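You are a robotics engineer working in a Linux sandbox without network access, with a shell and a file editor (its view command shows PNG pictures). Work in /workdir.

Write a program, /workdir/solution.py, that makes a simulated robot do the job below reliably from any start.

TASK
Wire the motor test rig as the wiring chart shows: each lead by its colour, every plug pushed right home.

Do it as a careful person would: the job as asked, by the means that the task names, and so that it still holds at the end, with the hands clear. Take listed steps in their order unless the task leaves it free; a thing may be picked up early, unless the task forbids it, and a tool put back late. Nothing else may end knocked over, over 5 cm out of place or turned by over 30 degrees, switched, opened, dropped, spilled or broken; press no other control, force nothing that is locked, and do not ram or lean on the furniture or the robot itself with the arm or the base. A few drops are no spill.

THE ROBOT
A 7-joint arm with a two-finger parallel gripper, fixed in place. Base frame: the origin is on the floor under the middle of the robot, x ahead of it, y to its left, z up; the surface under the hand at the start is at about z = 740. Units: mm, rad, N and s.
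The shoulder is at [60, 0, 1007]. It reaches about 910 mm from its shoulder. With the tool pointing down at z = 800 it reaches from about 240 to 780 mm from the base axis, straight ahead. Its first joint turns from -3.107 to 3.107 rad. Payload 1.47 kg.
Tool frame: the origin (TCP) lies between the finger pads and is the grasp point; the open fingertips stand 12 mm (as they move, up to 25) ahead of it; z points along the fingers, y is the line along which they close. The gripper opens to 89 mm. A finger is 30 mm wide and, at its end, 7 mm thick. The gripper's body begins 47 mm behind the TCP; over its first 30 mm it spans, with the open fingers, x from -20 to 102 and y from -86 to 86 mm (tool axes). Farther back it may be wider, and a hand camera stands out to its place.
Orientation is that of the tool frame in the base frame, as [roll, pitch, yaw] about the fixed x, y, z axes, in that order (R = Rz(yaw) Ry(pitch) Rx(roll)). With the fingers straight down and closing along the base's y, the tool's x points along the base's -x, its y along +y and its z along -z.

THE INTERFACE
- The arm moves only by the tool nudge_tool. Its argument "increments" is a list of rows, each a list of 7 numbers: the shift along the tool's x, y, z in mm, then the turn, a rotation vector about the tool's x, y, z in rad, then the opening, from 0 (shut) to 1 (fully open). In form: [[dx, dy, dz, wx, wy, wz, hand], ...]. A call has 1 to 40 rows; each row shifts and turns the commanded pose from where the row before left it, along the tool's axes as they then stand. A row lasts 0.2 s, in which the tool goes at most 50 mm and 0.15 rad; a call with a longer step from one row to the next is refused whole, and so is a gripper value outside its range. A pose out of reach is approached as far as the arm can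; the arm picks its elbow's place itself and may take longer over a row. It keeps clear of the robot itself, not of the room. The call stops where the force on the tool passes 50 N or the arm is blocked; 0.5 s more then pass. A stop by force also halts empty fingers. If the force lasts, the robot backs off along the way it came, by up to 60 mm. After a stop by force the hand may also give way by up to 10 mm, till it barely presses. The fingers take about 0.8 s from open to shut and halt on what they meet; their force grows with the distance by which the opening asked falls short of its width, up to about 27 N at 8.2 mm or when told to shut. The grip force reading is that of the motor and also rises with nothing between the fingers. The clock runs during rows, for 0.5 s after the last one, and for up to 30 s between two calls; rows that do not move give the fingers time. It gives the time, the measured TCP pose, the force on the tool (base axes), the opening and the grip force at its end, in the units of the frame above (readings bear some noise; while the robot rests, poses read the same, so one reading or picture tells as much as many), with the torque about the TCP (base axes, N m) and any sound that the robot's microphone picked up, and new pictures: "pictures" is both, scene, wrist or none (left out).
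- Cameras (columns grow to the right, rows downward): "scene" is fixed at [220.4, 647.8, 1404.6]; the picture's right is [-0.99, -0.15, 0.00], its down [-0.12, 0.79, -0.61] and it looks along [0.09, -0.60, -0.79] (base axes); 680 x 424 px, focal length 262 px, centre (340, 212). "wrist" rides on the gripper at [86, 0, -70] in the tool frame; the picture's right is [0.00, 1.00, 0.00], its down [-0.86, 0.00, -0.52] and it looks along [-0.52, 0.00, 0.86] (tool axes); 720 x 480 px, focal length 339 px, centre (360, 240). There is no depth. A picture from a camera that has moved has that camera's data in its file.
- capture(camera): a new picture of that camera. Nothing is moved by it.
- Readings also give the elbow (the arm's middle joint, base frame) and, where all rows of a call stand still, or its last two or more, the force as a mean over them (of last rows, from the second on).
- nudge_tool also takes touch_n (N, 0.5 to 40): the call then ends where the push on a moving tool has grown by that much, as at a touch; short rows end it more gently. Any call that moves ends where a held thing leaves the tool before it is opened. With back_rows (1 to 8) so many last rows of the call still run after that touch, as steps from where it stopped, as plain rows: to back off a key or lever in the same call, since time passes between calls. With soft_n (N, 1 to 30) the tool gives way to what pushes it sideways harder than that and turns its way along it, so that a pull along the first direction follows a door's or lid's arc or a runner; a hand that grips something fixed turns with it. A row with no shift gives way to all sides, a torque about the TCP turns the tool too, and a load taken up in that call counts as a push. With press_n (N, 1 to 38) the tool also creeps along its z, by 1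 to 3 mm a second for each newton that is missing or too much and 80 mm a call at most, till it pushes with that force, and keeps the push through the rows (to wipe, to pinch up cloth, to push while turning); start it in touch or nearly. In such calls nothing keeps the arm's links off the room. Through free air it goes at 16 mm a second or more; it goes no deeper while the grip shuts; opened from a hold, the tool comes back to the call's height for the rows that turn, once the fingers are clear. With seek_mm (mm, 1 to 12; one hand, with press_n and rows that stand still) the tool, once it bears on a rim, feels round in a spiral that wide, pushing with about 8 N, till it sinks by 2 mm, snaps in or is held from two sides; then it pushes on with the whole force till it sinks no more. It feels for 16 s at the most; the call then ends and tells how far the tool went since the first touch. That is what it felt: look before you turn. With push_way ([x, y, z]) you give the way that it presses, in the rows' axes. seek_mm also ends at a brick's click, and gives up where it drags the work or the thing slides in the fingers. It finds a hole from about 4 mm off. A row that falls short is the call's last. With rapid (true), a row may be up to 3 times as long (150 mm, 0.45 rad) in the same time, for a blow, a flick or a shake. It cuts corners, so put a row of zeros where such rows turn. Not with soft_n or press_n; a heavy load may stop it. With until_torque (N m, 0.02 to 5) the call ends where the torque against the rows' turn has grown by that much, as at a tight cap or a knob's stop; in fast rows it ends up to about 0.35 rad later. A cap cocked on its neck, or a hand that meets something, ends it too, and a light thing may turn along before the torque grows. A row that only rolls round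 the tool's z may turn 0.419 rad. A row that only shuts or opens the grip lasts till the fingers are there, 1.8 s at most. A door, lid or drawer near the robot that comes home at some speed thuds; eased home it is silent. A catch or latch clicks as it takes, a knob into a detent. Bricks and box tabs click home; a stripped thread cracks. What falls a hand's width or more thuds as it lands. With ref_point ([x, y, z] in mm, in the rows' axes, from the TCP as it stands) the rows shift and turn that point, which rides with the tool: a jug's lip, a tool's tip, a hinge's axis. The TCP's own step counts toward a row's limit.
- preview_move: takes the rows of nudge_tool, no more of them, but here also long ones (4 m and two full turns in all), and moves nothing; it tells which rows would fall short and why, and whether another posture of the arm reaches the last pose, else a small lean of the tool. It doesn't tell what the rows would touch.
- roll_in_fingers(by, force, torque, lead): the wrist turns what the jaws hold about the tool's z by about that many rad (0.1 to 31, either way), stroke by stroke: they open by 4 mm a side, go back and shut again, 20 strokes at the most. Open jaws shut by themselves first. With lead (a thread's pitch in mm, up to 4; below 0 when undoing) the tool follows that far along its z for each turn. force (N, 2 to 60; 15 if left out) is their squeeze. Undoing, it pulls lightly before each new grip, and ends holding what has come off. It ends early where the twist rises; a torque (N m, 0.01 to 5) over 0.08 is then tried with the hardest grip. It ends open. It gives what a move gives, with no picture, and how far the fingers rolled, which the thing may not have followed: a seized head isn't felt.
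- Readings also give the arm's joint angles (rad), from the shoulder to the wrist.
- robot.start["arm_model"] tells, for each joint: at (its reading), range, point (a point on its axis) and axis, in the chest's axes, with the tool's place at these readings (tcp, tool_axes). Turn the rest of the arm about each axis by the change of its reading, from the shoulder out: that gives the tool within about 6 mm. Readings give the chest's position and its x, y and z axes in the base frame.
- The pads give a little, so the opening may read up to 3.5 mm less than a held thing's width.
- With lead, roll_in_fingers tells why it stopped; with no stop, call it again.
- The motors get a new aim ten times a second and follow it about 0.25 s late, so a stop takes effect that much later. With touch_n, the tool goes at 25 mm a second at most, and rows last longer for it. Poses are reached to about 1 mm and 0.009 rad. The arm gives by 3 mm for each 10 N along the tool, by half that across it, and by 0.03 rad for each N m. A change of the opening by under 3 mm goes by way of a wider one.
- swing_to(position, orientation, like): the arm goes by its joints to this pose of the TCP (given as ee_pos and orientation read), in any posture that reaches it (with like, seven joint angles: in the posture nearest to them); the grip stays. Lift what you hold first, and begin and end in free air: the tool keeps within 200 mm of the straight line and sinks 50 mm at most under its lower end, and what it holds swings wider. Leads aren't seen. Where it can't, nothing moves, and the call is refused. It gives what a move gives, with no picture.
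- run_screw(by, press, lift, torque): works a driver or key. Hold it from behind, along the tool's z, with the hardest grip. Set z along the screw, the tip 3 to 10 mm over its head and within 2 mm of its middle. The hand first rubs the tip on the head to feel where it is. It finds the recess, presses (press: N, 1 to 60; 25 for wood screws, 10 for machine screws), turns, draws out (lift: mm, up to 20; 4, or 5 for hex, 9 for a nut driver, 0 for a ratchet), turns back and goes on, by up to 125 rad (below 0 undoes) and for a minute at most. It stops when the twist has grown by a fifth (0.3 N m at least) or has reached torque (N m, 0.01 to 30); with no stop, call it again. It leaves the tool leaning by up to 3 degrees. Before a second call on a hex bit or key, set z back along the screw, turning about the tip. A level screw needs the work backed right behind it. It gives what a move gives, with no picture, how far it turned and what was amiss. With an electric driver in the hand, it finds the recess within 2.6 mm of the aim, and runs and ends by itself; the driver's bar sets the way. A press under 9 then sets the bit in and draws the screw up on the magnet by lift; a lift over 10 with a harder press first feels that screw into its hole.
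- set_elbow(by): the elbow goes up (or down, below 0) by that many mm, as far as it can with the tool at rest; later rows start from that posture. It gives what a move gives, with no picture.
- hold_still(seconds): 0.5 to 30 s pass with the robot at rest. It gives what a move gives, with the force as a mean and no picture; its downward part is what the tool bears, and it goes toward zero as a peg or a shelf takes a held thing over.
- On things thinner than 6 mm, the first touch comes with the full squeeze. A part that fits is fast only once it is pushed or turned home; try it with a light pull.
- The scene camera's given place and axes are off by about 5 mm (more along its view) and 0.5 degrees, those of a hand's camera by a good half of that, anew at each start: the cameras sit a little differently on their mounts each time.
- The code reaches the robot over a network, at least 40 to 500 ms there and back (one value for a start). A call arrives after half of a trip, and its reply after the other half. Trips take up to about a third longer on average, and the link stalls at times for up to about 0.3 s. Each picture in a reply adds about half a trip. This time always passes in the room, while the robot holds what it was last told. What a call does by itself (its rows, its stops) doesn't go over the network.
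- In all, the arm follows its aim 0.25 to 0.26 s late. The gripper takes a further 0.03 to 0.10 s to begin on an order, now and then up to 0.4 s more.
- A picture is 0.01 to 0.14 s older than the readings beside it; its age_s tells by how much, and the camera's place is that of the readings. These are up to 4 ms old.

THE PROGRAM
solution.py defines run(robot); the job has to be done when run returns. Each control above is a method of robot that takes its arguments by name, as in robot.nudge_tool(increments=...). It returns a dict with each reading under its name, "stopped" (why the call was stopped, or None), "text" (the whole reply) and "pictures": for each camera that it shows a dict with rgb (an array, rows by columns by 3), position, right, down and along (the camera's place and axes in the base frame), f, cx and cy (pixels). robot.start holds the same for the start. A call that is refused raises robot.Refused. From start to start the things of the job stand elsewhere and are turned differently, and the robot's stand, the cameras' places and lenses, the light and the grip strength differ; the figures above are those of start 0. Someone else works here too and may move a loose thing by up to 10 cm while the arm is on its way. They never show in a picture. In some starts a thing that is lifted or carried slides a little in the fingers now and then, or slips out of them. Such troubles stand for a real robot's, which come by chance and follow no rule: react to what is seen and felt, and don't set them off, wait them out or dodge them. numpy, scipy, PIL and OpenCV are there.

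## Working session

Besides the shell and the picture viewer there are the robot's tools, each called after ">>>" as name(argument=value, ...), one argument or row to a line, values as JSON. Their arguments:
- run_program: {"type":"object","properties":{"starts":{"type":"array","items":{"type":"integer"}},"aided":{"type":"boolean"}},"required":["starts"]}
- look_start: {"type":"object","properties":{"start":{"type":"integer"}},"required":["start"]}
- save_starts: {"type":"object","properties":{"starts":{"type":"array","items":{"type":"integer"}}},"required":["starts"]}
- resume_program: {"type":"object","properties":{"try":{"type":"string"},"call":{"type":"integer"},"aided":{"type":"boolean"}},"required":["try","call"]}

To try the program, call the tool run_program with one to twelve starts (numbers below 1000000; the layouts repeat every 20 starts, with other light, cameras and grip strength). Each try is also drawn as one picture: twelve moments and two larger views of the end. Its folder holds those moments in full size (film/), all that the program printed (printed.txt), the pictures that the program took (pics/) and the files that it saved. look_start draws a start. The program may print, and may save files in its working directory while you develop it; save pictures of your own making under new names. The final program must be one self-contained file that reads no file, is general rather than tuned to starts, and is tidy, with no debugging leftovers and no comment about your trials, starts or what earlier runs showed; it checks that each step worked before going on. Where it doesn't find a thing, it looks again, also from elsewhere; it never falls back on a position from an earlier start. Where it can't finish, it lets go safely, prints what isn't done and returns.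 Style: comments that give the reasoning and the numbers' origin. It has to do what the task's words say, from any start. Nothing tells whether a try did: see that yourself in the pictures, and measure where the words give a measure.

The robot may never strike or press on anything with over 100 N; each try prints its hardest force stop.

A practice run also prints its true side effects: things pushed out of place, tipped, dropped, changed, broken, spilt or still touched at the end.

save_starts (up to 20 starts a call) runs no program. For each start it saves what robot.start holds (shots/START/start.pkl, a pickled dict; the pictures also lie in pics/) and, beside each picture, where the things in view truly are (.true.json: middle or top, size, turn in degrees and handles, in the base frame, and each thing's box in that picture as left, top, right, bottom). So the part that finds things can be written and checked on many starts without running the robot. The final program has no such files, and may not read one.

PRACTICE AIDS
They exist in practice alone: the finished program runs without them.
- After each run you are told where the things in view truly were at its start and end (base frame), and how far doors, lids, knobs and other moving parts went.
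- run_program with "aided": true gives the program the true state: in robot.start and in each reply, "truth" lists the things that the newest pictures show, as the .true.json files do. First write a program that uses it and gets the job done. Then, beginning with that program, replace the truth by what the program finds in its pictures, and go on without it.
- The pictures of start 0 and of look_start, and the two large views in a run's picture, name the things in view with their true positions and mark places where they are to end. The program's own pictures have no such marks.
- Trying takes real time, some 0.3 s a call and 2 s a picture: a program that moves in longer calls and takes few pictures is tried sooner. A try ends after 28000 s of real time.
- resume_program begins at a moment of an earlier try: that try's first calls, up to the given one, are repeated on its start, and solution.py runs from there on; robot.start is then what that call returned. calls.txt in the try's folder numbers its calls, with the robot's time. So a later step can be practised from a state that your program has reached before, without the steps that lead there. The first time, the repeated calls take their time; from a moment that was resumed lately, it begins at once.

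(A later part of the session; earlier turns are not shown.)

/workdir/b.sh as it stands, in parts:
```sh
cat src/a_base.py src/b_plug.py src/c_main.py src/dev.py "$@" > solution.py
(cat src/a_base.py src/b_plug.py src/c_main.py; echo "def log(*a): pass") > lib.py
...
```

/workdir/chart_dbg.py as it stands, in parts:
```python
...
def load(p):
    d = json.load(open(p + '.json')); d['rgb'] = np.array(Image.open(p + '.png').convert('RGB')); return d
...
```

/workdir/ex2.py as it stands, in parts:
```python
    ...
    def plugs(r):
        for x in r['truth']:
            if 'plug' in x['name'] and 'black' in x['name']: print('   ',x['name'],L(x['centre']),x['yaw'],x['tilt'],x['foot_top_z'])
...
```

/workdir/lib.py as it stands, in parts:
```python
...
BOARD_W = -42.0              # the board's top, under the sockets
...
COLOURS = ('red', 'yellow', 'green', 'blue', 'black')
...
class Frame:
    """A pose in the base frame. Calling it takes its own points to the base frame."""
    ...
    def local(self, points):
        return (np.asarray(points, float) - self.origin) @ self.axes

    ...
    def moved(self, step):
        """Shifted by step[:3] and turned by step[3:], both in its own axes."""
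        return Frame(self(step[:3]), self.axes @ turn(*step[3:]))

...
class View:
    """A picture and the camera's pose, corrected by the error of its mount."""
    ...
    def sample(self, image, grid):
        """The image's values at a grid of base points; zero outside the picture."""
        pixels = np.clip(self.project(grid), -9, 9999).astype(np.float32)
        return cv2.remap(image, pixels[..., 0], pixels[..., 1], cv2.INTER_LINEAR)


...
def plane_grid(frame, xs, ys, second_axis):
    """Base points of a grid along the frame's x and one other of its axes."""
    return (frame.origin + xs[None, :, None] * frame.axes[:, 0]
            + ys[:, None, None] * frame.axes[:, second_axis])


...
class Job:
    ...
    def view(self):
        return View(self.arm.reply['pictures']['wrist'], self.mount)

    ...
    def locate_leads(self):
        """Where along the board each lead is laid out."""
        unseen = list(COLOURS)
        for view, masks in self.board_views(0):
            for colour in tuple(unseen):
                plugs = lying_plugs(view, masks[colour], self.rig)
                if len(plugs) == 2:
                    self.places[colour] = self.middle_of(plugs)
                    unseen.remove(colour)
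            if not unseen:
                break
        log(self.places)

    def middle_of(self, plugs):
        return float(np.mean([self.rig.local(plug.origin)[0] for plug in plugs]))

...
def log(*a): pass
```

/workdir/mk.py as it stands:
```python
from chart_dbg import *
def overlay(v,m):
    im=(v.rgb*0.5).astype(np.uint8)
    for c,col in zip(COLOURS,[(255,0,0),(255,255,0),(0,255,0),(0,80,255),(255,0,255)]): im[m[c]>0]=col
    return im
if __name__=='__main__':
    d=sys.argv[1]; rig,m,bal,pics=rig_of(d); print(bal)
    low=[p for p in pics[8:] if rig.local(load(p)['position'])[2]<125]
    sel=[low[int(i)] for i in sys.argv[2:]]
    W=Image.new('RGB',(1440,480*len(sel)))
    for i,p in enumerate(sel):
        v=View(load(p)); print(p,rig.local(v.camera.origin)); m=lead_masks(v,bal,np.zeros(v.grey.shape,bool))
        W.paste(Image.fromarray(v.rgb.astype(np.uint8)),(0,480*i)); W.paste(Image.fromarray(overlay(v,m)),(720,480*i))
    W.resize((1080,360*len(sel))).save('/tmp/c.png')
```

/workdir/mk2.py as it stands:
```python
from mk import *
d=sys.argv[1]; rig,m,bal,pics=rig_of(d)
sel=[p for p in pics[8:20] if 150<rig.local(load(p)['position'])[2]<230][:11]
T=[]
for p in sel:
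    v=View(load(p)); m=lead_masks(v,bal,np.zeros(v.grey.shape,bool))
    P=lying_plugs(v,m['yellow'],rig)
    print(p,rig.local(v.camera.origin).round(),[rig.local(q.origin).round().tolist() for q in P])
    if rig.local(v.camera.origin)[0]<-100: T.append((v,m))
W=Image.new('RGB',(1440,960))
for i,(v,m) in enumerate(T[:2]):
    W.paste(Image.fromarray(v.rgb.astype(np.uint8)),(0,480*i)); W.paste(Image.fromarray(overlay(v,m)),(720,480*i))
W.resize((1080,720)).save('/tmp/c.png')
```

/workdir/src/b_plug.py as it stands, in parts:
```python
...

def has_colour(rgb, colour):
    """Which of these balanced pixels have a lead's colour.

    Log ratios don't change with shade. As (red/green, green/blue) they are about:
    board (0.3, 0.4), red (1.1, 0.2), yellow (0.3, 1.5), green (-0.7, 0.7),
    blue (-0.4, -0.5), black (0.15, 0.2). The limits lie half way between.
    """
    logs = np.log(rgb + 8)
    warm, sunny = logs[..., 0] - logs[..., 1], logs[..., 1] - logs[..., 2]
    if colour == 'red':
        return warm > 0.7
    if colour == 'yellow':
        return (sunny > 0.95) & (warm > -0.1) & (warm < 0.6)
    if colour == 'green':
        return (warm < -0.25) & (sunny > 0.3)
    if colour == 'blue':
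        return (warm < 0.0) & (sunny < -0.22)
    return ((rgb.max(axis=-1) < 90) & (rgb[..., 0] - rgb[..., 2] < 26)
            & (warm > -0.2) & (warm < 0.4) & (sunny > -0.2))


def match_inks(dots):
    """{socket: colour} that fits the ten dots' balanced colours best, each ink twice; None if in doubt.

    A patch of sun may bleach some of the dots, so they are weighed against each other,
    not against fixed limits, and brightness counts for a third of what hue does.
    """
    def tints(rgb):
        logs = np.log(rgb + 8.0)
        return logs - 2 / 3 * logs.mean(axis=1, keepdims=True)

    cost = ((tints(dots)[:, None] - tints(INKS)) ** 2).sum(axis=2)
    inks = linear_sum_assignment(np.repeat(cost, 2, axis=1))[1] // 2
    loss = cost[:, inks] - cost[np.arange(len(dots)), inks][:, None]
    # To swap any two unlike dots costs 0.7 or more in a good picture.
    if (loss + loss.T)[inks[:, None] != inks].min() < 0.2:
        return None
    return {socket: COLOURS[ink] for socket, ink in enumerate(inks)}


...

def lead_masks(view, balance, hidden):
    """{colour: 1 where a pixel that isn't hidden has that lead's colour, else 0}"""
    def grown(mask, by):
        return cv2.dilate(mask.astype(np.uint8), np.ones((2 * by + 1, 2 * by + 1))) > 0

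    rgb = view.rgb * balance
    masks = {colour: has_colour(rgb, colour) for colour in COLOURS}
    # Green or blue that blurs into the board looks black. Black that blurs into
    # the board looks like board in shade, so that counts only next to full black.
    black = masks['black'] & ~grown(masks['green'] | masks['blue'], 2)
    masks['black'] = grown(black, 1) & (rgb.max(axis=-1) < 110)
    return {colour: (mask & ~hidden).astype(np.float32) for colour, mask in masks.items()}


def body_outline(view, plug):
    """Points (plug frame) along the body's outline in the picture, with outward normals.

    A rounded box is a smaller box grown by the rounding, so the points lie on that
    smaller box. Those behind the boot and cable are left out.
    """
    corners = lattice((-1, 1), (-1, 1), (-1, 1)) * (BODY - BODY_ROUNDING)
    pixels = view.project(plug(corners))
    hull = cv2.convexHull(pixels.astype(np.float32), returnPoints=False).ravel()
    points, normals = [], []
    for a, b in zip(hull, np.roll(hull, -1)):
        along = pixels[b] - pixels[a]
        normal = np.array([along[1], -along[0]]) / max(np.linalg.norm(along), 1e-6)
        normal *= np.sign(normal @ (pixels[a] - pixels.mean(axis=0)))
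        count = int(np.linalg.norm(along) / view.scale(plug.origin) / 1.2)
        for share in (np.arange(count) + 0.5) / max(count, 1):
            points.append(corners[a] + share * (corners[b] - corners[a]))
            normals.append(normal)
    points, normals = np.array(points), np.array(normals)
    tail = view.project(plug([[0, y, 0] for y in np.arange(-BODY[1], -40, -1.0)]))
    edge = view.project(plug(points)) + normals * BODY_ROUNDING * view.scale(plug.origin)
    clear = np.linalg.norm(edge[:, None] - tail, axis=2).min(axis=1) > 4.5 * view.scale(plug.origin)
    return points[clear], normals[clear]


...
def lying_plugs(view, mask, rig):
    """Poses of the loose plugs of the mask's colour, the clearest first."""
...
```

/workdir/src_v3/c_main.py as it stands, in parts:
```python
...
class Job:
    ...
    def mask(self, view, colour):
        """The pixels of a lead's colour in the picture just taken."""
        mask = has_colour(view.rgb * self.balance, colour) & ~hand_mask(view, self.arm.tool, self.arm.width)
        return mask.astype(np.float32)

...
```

```bash
cd /workdir && cp solution.py solution_v6_clean.py && cp lib.py lib_old.py && python3 - <<'EOF'
b=open('src/b_plug.py').read(); c=open('src/c_main.py').read()
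i=b.index('def has_colour'); j=b.index('def match_inks')
b=b[:i]+b[j:]
i=b.index('def lead_masks'); j=b.index('def body_outline')
b=b[:i]+'''def lead_masks(view, balance, hidden):
    """{colour: 1 where a pixel that isn't hidden has that lead's colour, else 0}

    Log ratios don't change with shade. As (red/green, green/blue) they are about:
    board (0.3, 0.4), red (1.1, 0.2), yellow (0.3, 1.5), green (-0.7, 0.7),
    blue (-0.4, -0.5), black (0.15, 0.2). The limits lie half way between.
    """
    def grown(mask, by):
        return cv2.dilate(mask.astype(np.uint8), np.ones((2 * by + 1, 2 * by + 1))) > 0

    rgb = view.rgb * balance
    logs, peak = np.log(rgb + 8), rgb.max(axis=-1)
    warm, sunny = logs[..., 0] - logs[..., 1], logs[..., 1] - logs[..., 2]
    # At the top of the camera's range, as in a patch of sun, yellow's 1.5 fades to 0.6.
    least_yellow = np.interp(view.rgb[..., 1], [185, 228], [0.95, 0.5])
    masks = {'red': warm > 0.7,
             'yellow': (sunny > least_yellow) & (warm > -0.15) & (warm < 0.6),
             'green': (warm < -0.25) & (sunny > 0.3),
             'blue': (warm < 0.0) & (sunny < -0.22)}
    black = (peak < 90) & (rgb[..., 0] - rgb[..., 2] < 26) & (warm > -0.2) & (warm < 0.4) & (sunny > -0.2)
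    # Green or blue that blurs into the board looks black. Black that blurs into
    # the board looks like board in shade, so that counts only next to full black.
    masks['black'] = grown(black & ~grown(masks['green'] | masks['blue'], 2), 1) & (peak < 110)
    return {colour: (mask & ~hidden).astype(np.float32) for colour, mask in masks.items()}


'''+b[j:]
old="""                if len(plugs) == 2:
                    self.places[colour] = self.middle_of(plugs)
                    unseen.remove(colour)
"""
assert old in c
c=c.replace(old,"""                if plugs:
                    self.places[colour] = self.middle_of(plugs[:2])
                if len(plugs) == 2:
                    unseen.remove(colour)
""")
open('src/b_plug.py','w').write(b); open('src/c_main.py','w').write(c)
EOF
grep -n has_colour src/*.py; sh b.sh; python3 final.py; cat > cmp.py <<'EOF'
from chart_dbg import *
import pickle, lib_old
from multiprocessing import Pool
R=pickle.load(open('ys.pkl','rb'))
def one(d):
    o,a,bal,V,_=R[d]; rig=Frame(o,a); out=[]
    for p in V:
        v=View(load(p)); z=np.zeros(v.grey.shape,bool)
        m0=lib_old.lead_masks(v,bal,z); m1=lead_masks(v,bal,z)
        assert all((m0[c]==m1[c]).all() for c in COLOURS if c!='yellow')
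        P=[[rig.local(q.origin) for q in lying_plugs(v,m['yellow'],rig)] for m in (m0,m1)]
        false=[q.round() for q in P[1] if min(abs(q[0]+302),abs(q[0]+238))>5 or abs(q[1]+75)>5]
        g=plane_grid(rig.moved([0,0,BOARD_W,0,0,0]),np.arange(-190,350,1.),np.arange(-225,-15,1.),1)
        stray=int(v.sample(m1['yellow'],g).sum())
        if len(P[0])!=len(P[1]) or false or stray>5: out.append((p,len(P[0]),len(P[1]),false,stray))
    return len(V),out
with Pool(2) as P: r=P.map(one,list(R))
print(sum(n for n,_ in r))
for _,o in r:
    for x in o: print(x)
EOF
python3 cmp.py; python3 mk2.py runs/033_start7059
```

```text
1270 lines
163
('runs/019_start2405/pics/041_wrist', 2, 2, [array([-241., -198.,  -36.])], 0)
('runs/019_start2506/pics/035_wrist', 2, 2, [], 6)
('runs/019_start2607/pics/029_wrist', 1, 1, [array([-243.,  -70.,  -36.])], 16)
('runs/019_start2607/pics/033_wrist', 1, 1, [array([-243.,  -70.,  -36.])], 20)
('runs/019_start2607/pics/035_wrist', 2, 2, [], 26)
('runs/019_start2607/pics/041_wrist', 1, 1, [], 19)
('runs/019_start2809/pics/041_wrist', 2, 2, [array([-242., -175.,  -36.])], 0)
('runs/019_start2910/pics/028_wrist', 1, 1, [], 96)
('runs/019_start2910/pics/032_wrist', 1, 1, [], 97)
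('runs/019_start2910/pics/034_wrist', 2, 2, [], 64)
('runs/019_start2910/pics/037_wrist', 0, 0, [], 68)
('runs/019_start2910/pics/040_wrist', 1, 1, [], 109)
('runs/019_start3011/pics/029_wrist', 1, 1, [array([-243.,  -73.,  -36.])], 0)
('runs/019_start3011/pics/033_wrist', 1, 1, [array([-243.,  -73.,  -36.])], 0)
('runs/019_start3011/pics/041_wrist', 1, 1, [array([-243.,  -72.,  -36.])], 0)
('runs/026_start4012/pics/028_wrist', 0, 1, [], 39)
('runs/026_start4012/pics/032_wrist', 0, 1, [], 32)
('runs/026_start4012/pics/034_wrist', 2, 2, [], 23)
('runs/026_start4012/pics/037_wrist', 0, 0, [], 36)
('runs/026_start4012/pics/040_wrist', 0, 1, [], 35)
('runs/026_start4113/pics/028_wrist', 1, 1, [], 46)
('runs/026_start4113/pics/032_wrist', 1, 1, [], 38)
('runs/026_start4113/pics/034_wrist', 2, 2, [], 41)
('runs/026_start4113/pics/037_wrist', 0, 0, [], 9)
('runs/026_start4113/pics/040_wrist', 1, 1, [], 38)
('runs/026_start4214/pics/028_wrist', 0, 1, [], 0)
('runs/026_start4214/pics/032_wrist', 0, 1, [], 0)
('runs/026_start4214/pics/040_wrist', 0, 1, [], 0)
('runs/026_start4416/pics/028_wrist', 1, 1, [], 17)
('runs/026_start4416/pics/032_wrist', 1, 1, [], 26)
('runs/026_start4416/pics/034_wrist', 2, 2, [], 49)
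('runs/026_start4416/pics/040_wrist', 1, 1, [], 19)
('runs/026_start4517/pics/029_wrist', 1, 1, [], 19)
('runs/026_start4517/pics/033_wrist', 1, 1, [], 13)
('runs/026_start4517/pics/035_wrist', 2, 2, [], 20)
('runs/026_start4517/pics/041_wrist', 1, 1, [], 14)
('runs/026_start4719/pics/028_wrist', 1, 1, [array([-244.,  -71.,  -36.])], 6)
('runs/026_start4719/pics/032_wrist', 1, 1, [array([-244.,  -71.,  -36.])], 6)
('runs/026_start4719/pics/040_wrist', 1, 1, [array([-245.,  -71.,  -36.])], 6)
('runs/026_start4903/pics/030_wrist', 1, 1, [], 8)
('runs/026_start4903/pics/034_wrist', 1, 1, [], 7)
('runs/026_start4903/pics/036_wrist', 2, 2, [], 10)
('runs/026_start4903/pics/042_wrist', 1, 1, [], 10)
('runs/033_start6038/pics/036_wrist', 2, 2, [], 17)
('runs/033_start7059/pics/030_wrist', 0, 1, [], 6)
('runs/033_start7059/pics/034_wrist', 0, 1, [], 7)
('runs/033_start7059/pics/036_wrist', 1, 2, [], 10)
('runs/033_start7218/pics/030_wrist', 0, 1, [], 0)
('runs/033_start7218/pics/034_wrist', 0, 1, [], 0)
('runs/033_start7358/pics/030_wrist', 1, 1, [], 30)
('runs/033_start7358/pics/034_wrist', 1, 1, [], 69)
('runs/033_start7358/pics/036_wrist', 2, 2, [], 64)
('runs/033_start7358/pics/039_wrist', 0, 0, [], 38)
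('runs/033_start8125/pics/031_wrist', 1, 1, [array([-245.,  -68.,  -36.])], 0)
('runs/033_start8125/pics/035_wrist', 2, 2, [array([-245.,  -68.,  -36.]), array([-246., -210.,  -36.])], 0)
('runs/033_start8125/pics/037_wrist', 2, 2, [array([-307.,  -69.,  -36.]), array([-240.,  -69.,  -36.])], 2)
('runs/033_start8209/pics/031_wrist', 1, 1, [array([-242.,  -70.,  -36.])], 35)
('runs/033_start8209/pics/035_wrist', 1, 1, [], 38)
('runs/033_start8209/pics/037_wrist', 2, 2, [array([-305.,  -69.,  -36.]), array([-240.,  -70.,  -36.])], 28)
('runs/033_start8209/pics/040_wrist', 0, 0, [], 10)
('runs/033_start8210/pics/030_wrist', 1, 1, [array([-233.,  -81.,  -36.])], 43)
('runs/033_start8210/pics/034_wrist', 2, 2, [array([-234.,  -80.,  -36.]), array([-100.,    1.,  -36.])], 44)
('runs/033_start8210/pics/036_wrist', 2, 2, [array([-299.,  -81.,  -36.]), array([-236.,  -80.,  -36.])], 46)
('runs/033_start8210/pics/039_wrist', 2, 2, [array([-58.,   1., -36.]), array([-99.,   1., -36.])], 5)
runs/033_start7059/pics/030_wrist [  -0. -185.  202.] [[-240.0, -74.0, -36.0]]
runs/033_start7059/pics/034_wrist [  -0. -185.  202.] [[-240.0, -74.0, -36.0]]
runs/033_start7059/pics/036_wrist [-130. -186.  202.] [[-303.0, -74.0, -36.0], [-239.0, -74.0, -36.0]]
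runs/033_start7059/pics/039_wrist [ 129. -186.  203.] []
runs/033_start7059/pics/044_wrist [-260. -185.  202.] [[-302.0, -74.0, -36.0], [-238.0, -74.0, -36.0]]
runs/033_start7059/pics/048_wrist [ 260. -186.  202.] []
runs/033_start7059/pics/051_wrist [  -0. -275.  203.] [[-240.0, -74.0, -36.0], [-304.0, -74.0, -36.0]]
runs/033_start7059/pics/054_wrist [-130. -274.  203.] [[-239.0, -74.0, -36.0], [-304.0, -74.0, -36.0]]
runs/033_start7059/pics/057_wrist [ 130. -276.  202.] []
runs/033_start7059/pics/062_wrist [-262. -275.  202.] [[-238.0, -74.0, -36.0], [-303.0, -74.0, -36.0]]
runs/033_start7059/pics/066_wrist [ 262. -276.  203.] []
```

View /tmp/c.png

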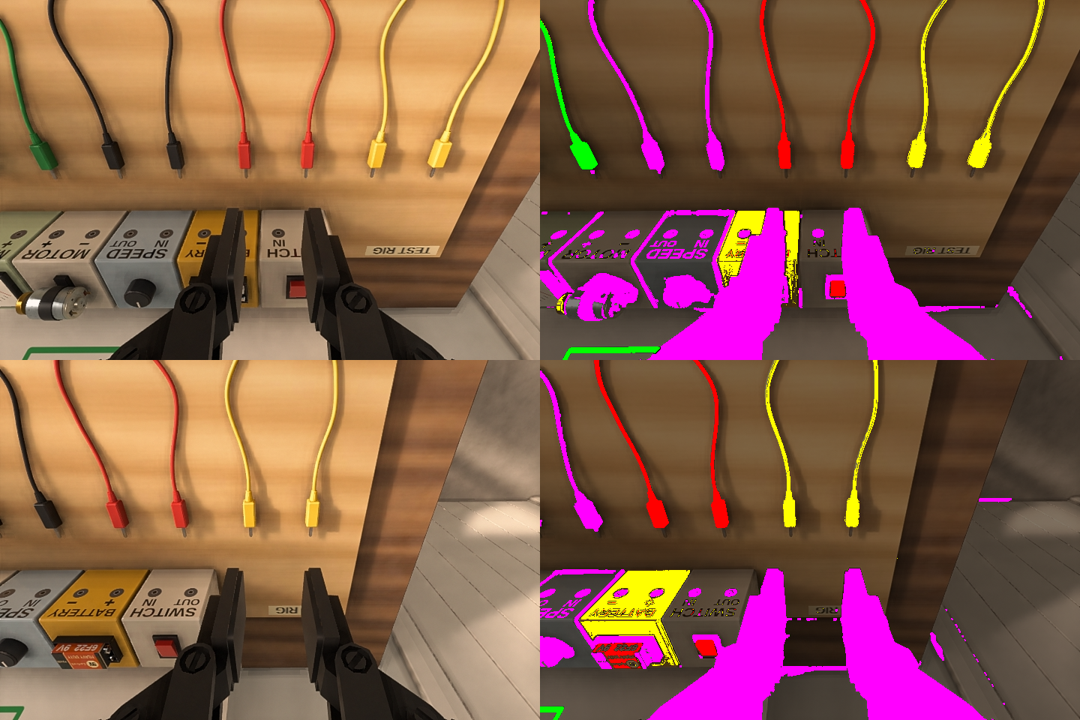

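```bash
cd /workdir && cat > cmp2.py <<'EOF'
from mk import *
import pickle, lib_old
R=pickle.load(open('ys.pkl','rb')); L=[]
for d,(o,a,bal,V,_) in R.items():
    rig=Frame(o,a)
    for p in V:
        v=View(load(p)); z=np.zeros(v.grey.shape,bool)
        m0=lib_old.lead_masks(v,bal,z); m1=lead_masks(v,bal,z)
        g=plane_grid(rig.moved([0,0,BOARD_W,0,0,0]),np.arange(-190,350,1.),np.arange(-225,-15,1.),1)
        L.append((int(v.sample(m1['yellow'],g).sum()),int(v.sample(m0['yellow'],g).sum()),p,bal))
L.sort(key=lambda x:x[1]-x[0]); print([(a,b,p[5:]) for a,b,p,_ in L[:8]])
W=Image.new('RGB',(1440,580))
for i,x in enumerate([L[0],max(L,key=lambda x:x[0])]):
    v=View(load(x[2])); m=lead_masks(v,x[3],z)
    W.paste(Image.fromarray(v.rgb.astype(np.uint8)[:290]),(0,290*i)); W.paste(Image.fromarray(overlay(v,m)[:290]),(720,290*i))
W.save('/tmp/c.png')
EOF
python3 cmp2.py
```

```text
[(69, 56, '033_start7358/pics/034_wrist'), (19, 9, '026_start4517/pics/029_wrist'), (96, 87, '019_start2910/pics/028_wrist'), (109, 100, '019_start2910/pics/040_wrist'), (30, 21, '033_start7358/pics/030_wrist'), (26, 18, '019_start2607/pics/035_wrist'), (97, 89, '019_start2910/pics/032_wrist'), (46, 38, '026_start4113/pics/028_wrist')]
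```

View /tmp/c.png

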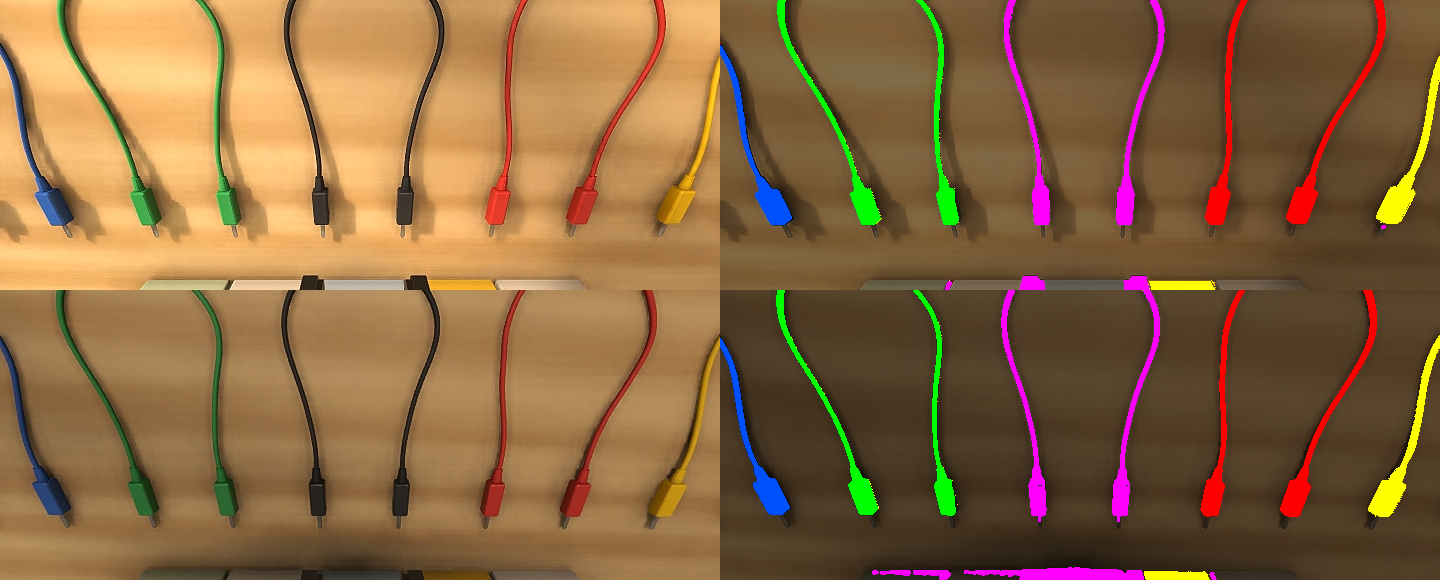

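>>> run_program(
  starts=[7059,6179,7358],
  aided=false,
)

```text
start 7059: the program ran to its end; ended at 698 s after 257 calls; force stops 0; side effects: none; picture: runs/034_start7059/film.png
truly, at the start (base frame, mm): red test lead middle [220.0, 425.0, 755.0]; red test plug middle [266.0, 516.0, 758.0], turned -45.0 degrees; red test plug middle [311.0, 471.0, 758.0], turned -45.0 degrees; yellow test lead middle [125.0, 521.0, 755.0]; yellow test plug middle [216.0, 566.0, 758.0], turned -45.0 degrees; green test lead middle [411.0, 234.0, 755.0]; green test plug middle [457.0, 325.0, 758.0], turned -45.0 degrees; green test plug middle [502.0, 280.0, 758.0], turned -45.0 degrees; blue test lead middle [507.0, 139.0, 755.0]; blue test plug middle [552.0, 230.0, 758.0], turned -45.0 degrees; blue test plug middle [597.0, 185.0, 758.0], turned -45.0 degrees; black test lead middle [315.0, 330.0, 755.0]; black test plug middle [361.0, 421.0, 758.0], turned -45.0 degrees; black test plug middle [407.0, 375.0, 758.0], turned -45.0 degrees; motor test rig middle [382.0, 396.0, 801.0], turned -45.0 degrees
truly, at the end (base frame, mm): red test lead middle [278.0, 458.0, 773.0]; red test plug middle [330.0, 538.0, 794.0], turned -45.0 degrees; red test plug middle [358.0, 510.0, 794.0], turned -45.0 degrees; yellow test lead middle [301.0, 451.0, 790.0]; yellow test plug middle [413.0, 455.0, 794.0], turned -45.0 degrees; yellow test plug middle [303.0, 565.0, 794.0], turned -45.0 degrees; green test lead middle [415.0, 322.0, 774.0]; green test plug middle [440.0, 428.0, 794.0], turned -45.0 degrees; green test plug middle [524.0, 344.0, 794.0], turned -45.0 degrees; blue test lead middle [473.0, 279.0, 780.0]; blue test plug middle [550.0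, 317.0, 794.0], turned -45.0 degrees; blue test plug middle [495.0, 372.0, 794.0], turned -45.0 degrees; black test lead middle [361.0, 375.0, 773.0]; black test plug middle [385.0, 483.0, 794.0], turned -45.0 degrees; black test plug middle [468.0, 399.0, 794.0], turned -45.0 degrees; motor test rig middle [382.0, 396.0, 801.0], turned -45.0 degrees
All ten plugs are home.

start 6179: the program ran to its end; ended at 655 s after 257 calls; force stops 0; side effects: none; picture: runs/034_start6179/film.png
truly, at the start (base frame, mm): red test lead middle [220.0, 425.0, 755.0]; red test plug middle [266.0, 516.0, 758.0], turned -45.0 degrees; red test plug middle [311.0, 471.0, 758.0], turned -45.0 degrees; yellow test lead middle [125.0, 521.0, 755.0]; yellow test plug middle [170.0, 612.0, 758.0], turned -45.0 degrees; yellow test plug middle [216.0, 566.0, 758.0], turned -45.0 degrees; green test lead middle [411.0, 234.0, 755.0]; green test plug middle [457.0, 325.0, 758.0], turned -45.0 degrees; green test plug middle [502.0, 280.0, 758.0], turned -45.0 degrees; blue test lead middle [507.0, 139.0, 755.0]; blue test plug middle [552.0, 230.0, 758.0], turned -45.0 degrees; blue test plug middle [597.0, 185.0, 758.0], turned -45.0 degrees; black test lead middle [315.0, 330.0, 755.0]; black test plug middle [361.0, 421.0, 758.0], turned -45.0 degrees; black test plug middle [407.0, 375.0, 758.0], turned -45.0 degrees
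truly, at the end (base frame, mm): red test lead middle [279.0, 458.0, 773.0]; red test plug middle [330.0, 538.0, 794.0], turned -45.0 degrees; red test plug middle [358.0, 510.0, 794.0], turned -45.0 degrees; yellow test lead middle [301.0, 451.0, 787.0]; yellow test plug middle [413.0, 454.0, 794.0], turned -45.0 degrees; yellow test plug middle [303.0, 565.0, 794.0], turned -45.0 degrees; green test lead middle [415.0, 321.0, 773.0]; green test plug middle [440.0, 427.0, 794.0], turned -45.0 degrees; green test plug middle [524.0, 344.0, 794.0], turned -45.0 degrees; blue test lead middle [466.0, 284.0, 781.0]; blue test plug middle [550.0, 317.0, 794.0], turned -45.0 degrees; blue test plug middle [495.0, 372.0, 794.0], turned -45.0 degrees; black test lead middle [361.0, 375.0, 773.0]; black test plug middle [385.0, 483.0, 794.0], turned -45.0 degrees; black test plug middle [468.0, 399.0, 794.0], turned -45.0 degrees; motor test rig middle [382.0, 396.0, 801.0], turned -45.0 degrees
All ten plugs are home.

start 7358: the program ran to its end; ended at 731 s after 263 calls; force stops 0; side effects: none; picture: runs/034_start7358/film.png
truly, at the start (base frame, mm): red test lead middle [220.0, 425.0, 755.0]; red test plug middle [266.0, 516.0, 758.0], turned -45.0 degrees; red test plug middle [311.0, 471.0, 758.0], turned -45.0 degrees; yellow test lead middle [125.0, 521.0, 755.0]; yellow test plug middle [170.0, 612.0, 758.0], turned -45.0 degrees; yellow test plug middle [216.0, 566.0, 758.0], turned -45.0 degrees; green test lead middle [411.0, 234.0, 755.0]; green test plug middle [457.0, 325.0, 758.0], turned -45.0 degrees; green test plug middle [502.0, 280.0, 758.0], turned -45.0 degrees; blue test lead middle [507.0, 139.0, 755.0];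 blue test plug middle [552.0, 230.0, 758.0], turned -45.0 degrees; blue test plug middle [597.0, 185.0, 758.0], turned -45.0 degrees; black test lead middle [315.0, 330.0, 755.0]; black test plug middle [361.0, 421.0, 758.0], turned -45.0 degrees; black test plug middle [407.0, 375.0, 758.0], turned -45.0 degrees
truly, at the end (base frame, mm): red test lead middle [278.0, 458.0, 773.0]; red test plug middle [330.0, 538.0, 794.0], turned -45.0 degrees; red test plug middle [358.0, 510.0, 794.0], turned -45.0 degrees; yellow test lead middle [301.0, 451.0, 789.0]; yellow test plug middle [413.0, 455.0, 794.0], turned -45.0 degrees; yellow test plug middle [303.0, 565.0, 794.0], turned -45.0 degrees; green test lead middle [416.0, 320.0, 775.0]; green test plug middle [440.0, 428.0, 794.0], turned -45.0 degrees; green test plug middle [524.0, 344.0, 794.0], turned -45.0 degrees; blue test lead middle [461.0, 292.0, 778.0]; blue test plug middle [550.0, 317.0, 794.0], turned -45.0 degrees; blue test plug middle [495.0, 373.0, 794.0], turned -45.0 degrees; black test lead middle [361.0, 376.0, 773.0]; black test plug middle [385.0, 483.0, 794.0], turned -45.0 degrees; black test plug middle [468.0, 399.0, 794.0], turned -45.0 degrees; motor test rig middle [382.0, 397.0, 801.0], turned -45.0 degrees
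All ten plugs are home.
```

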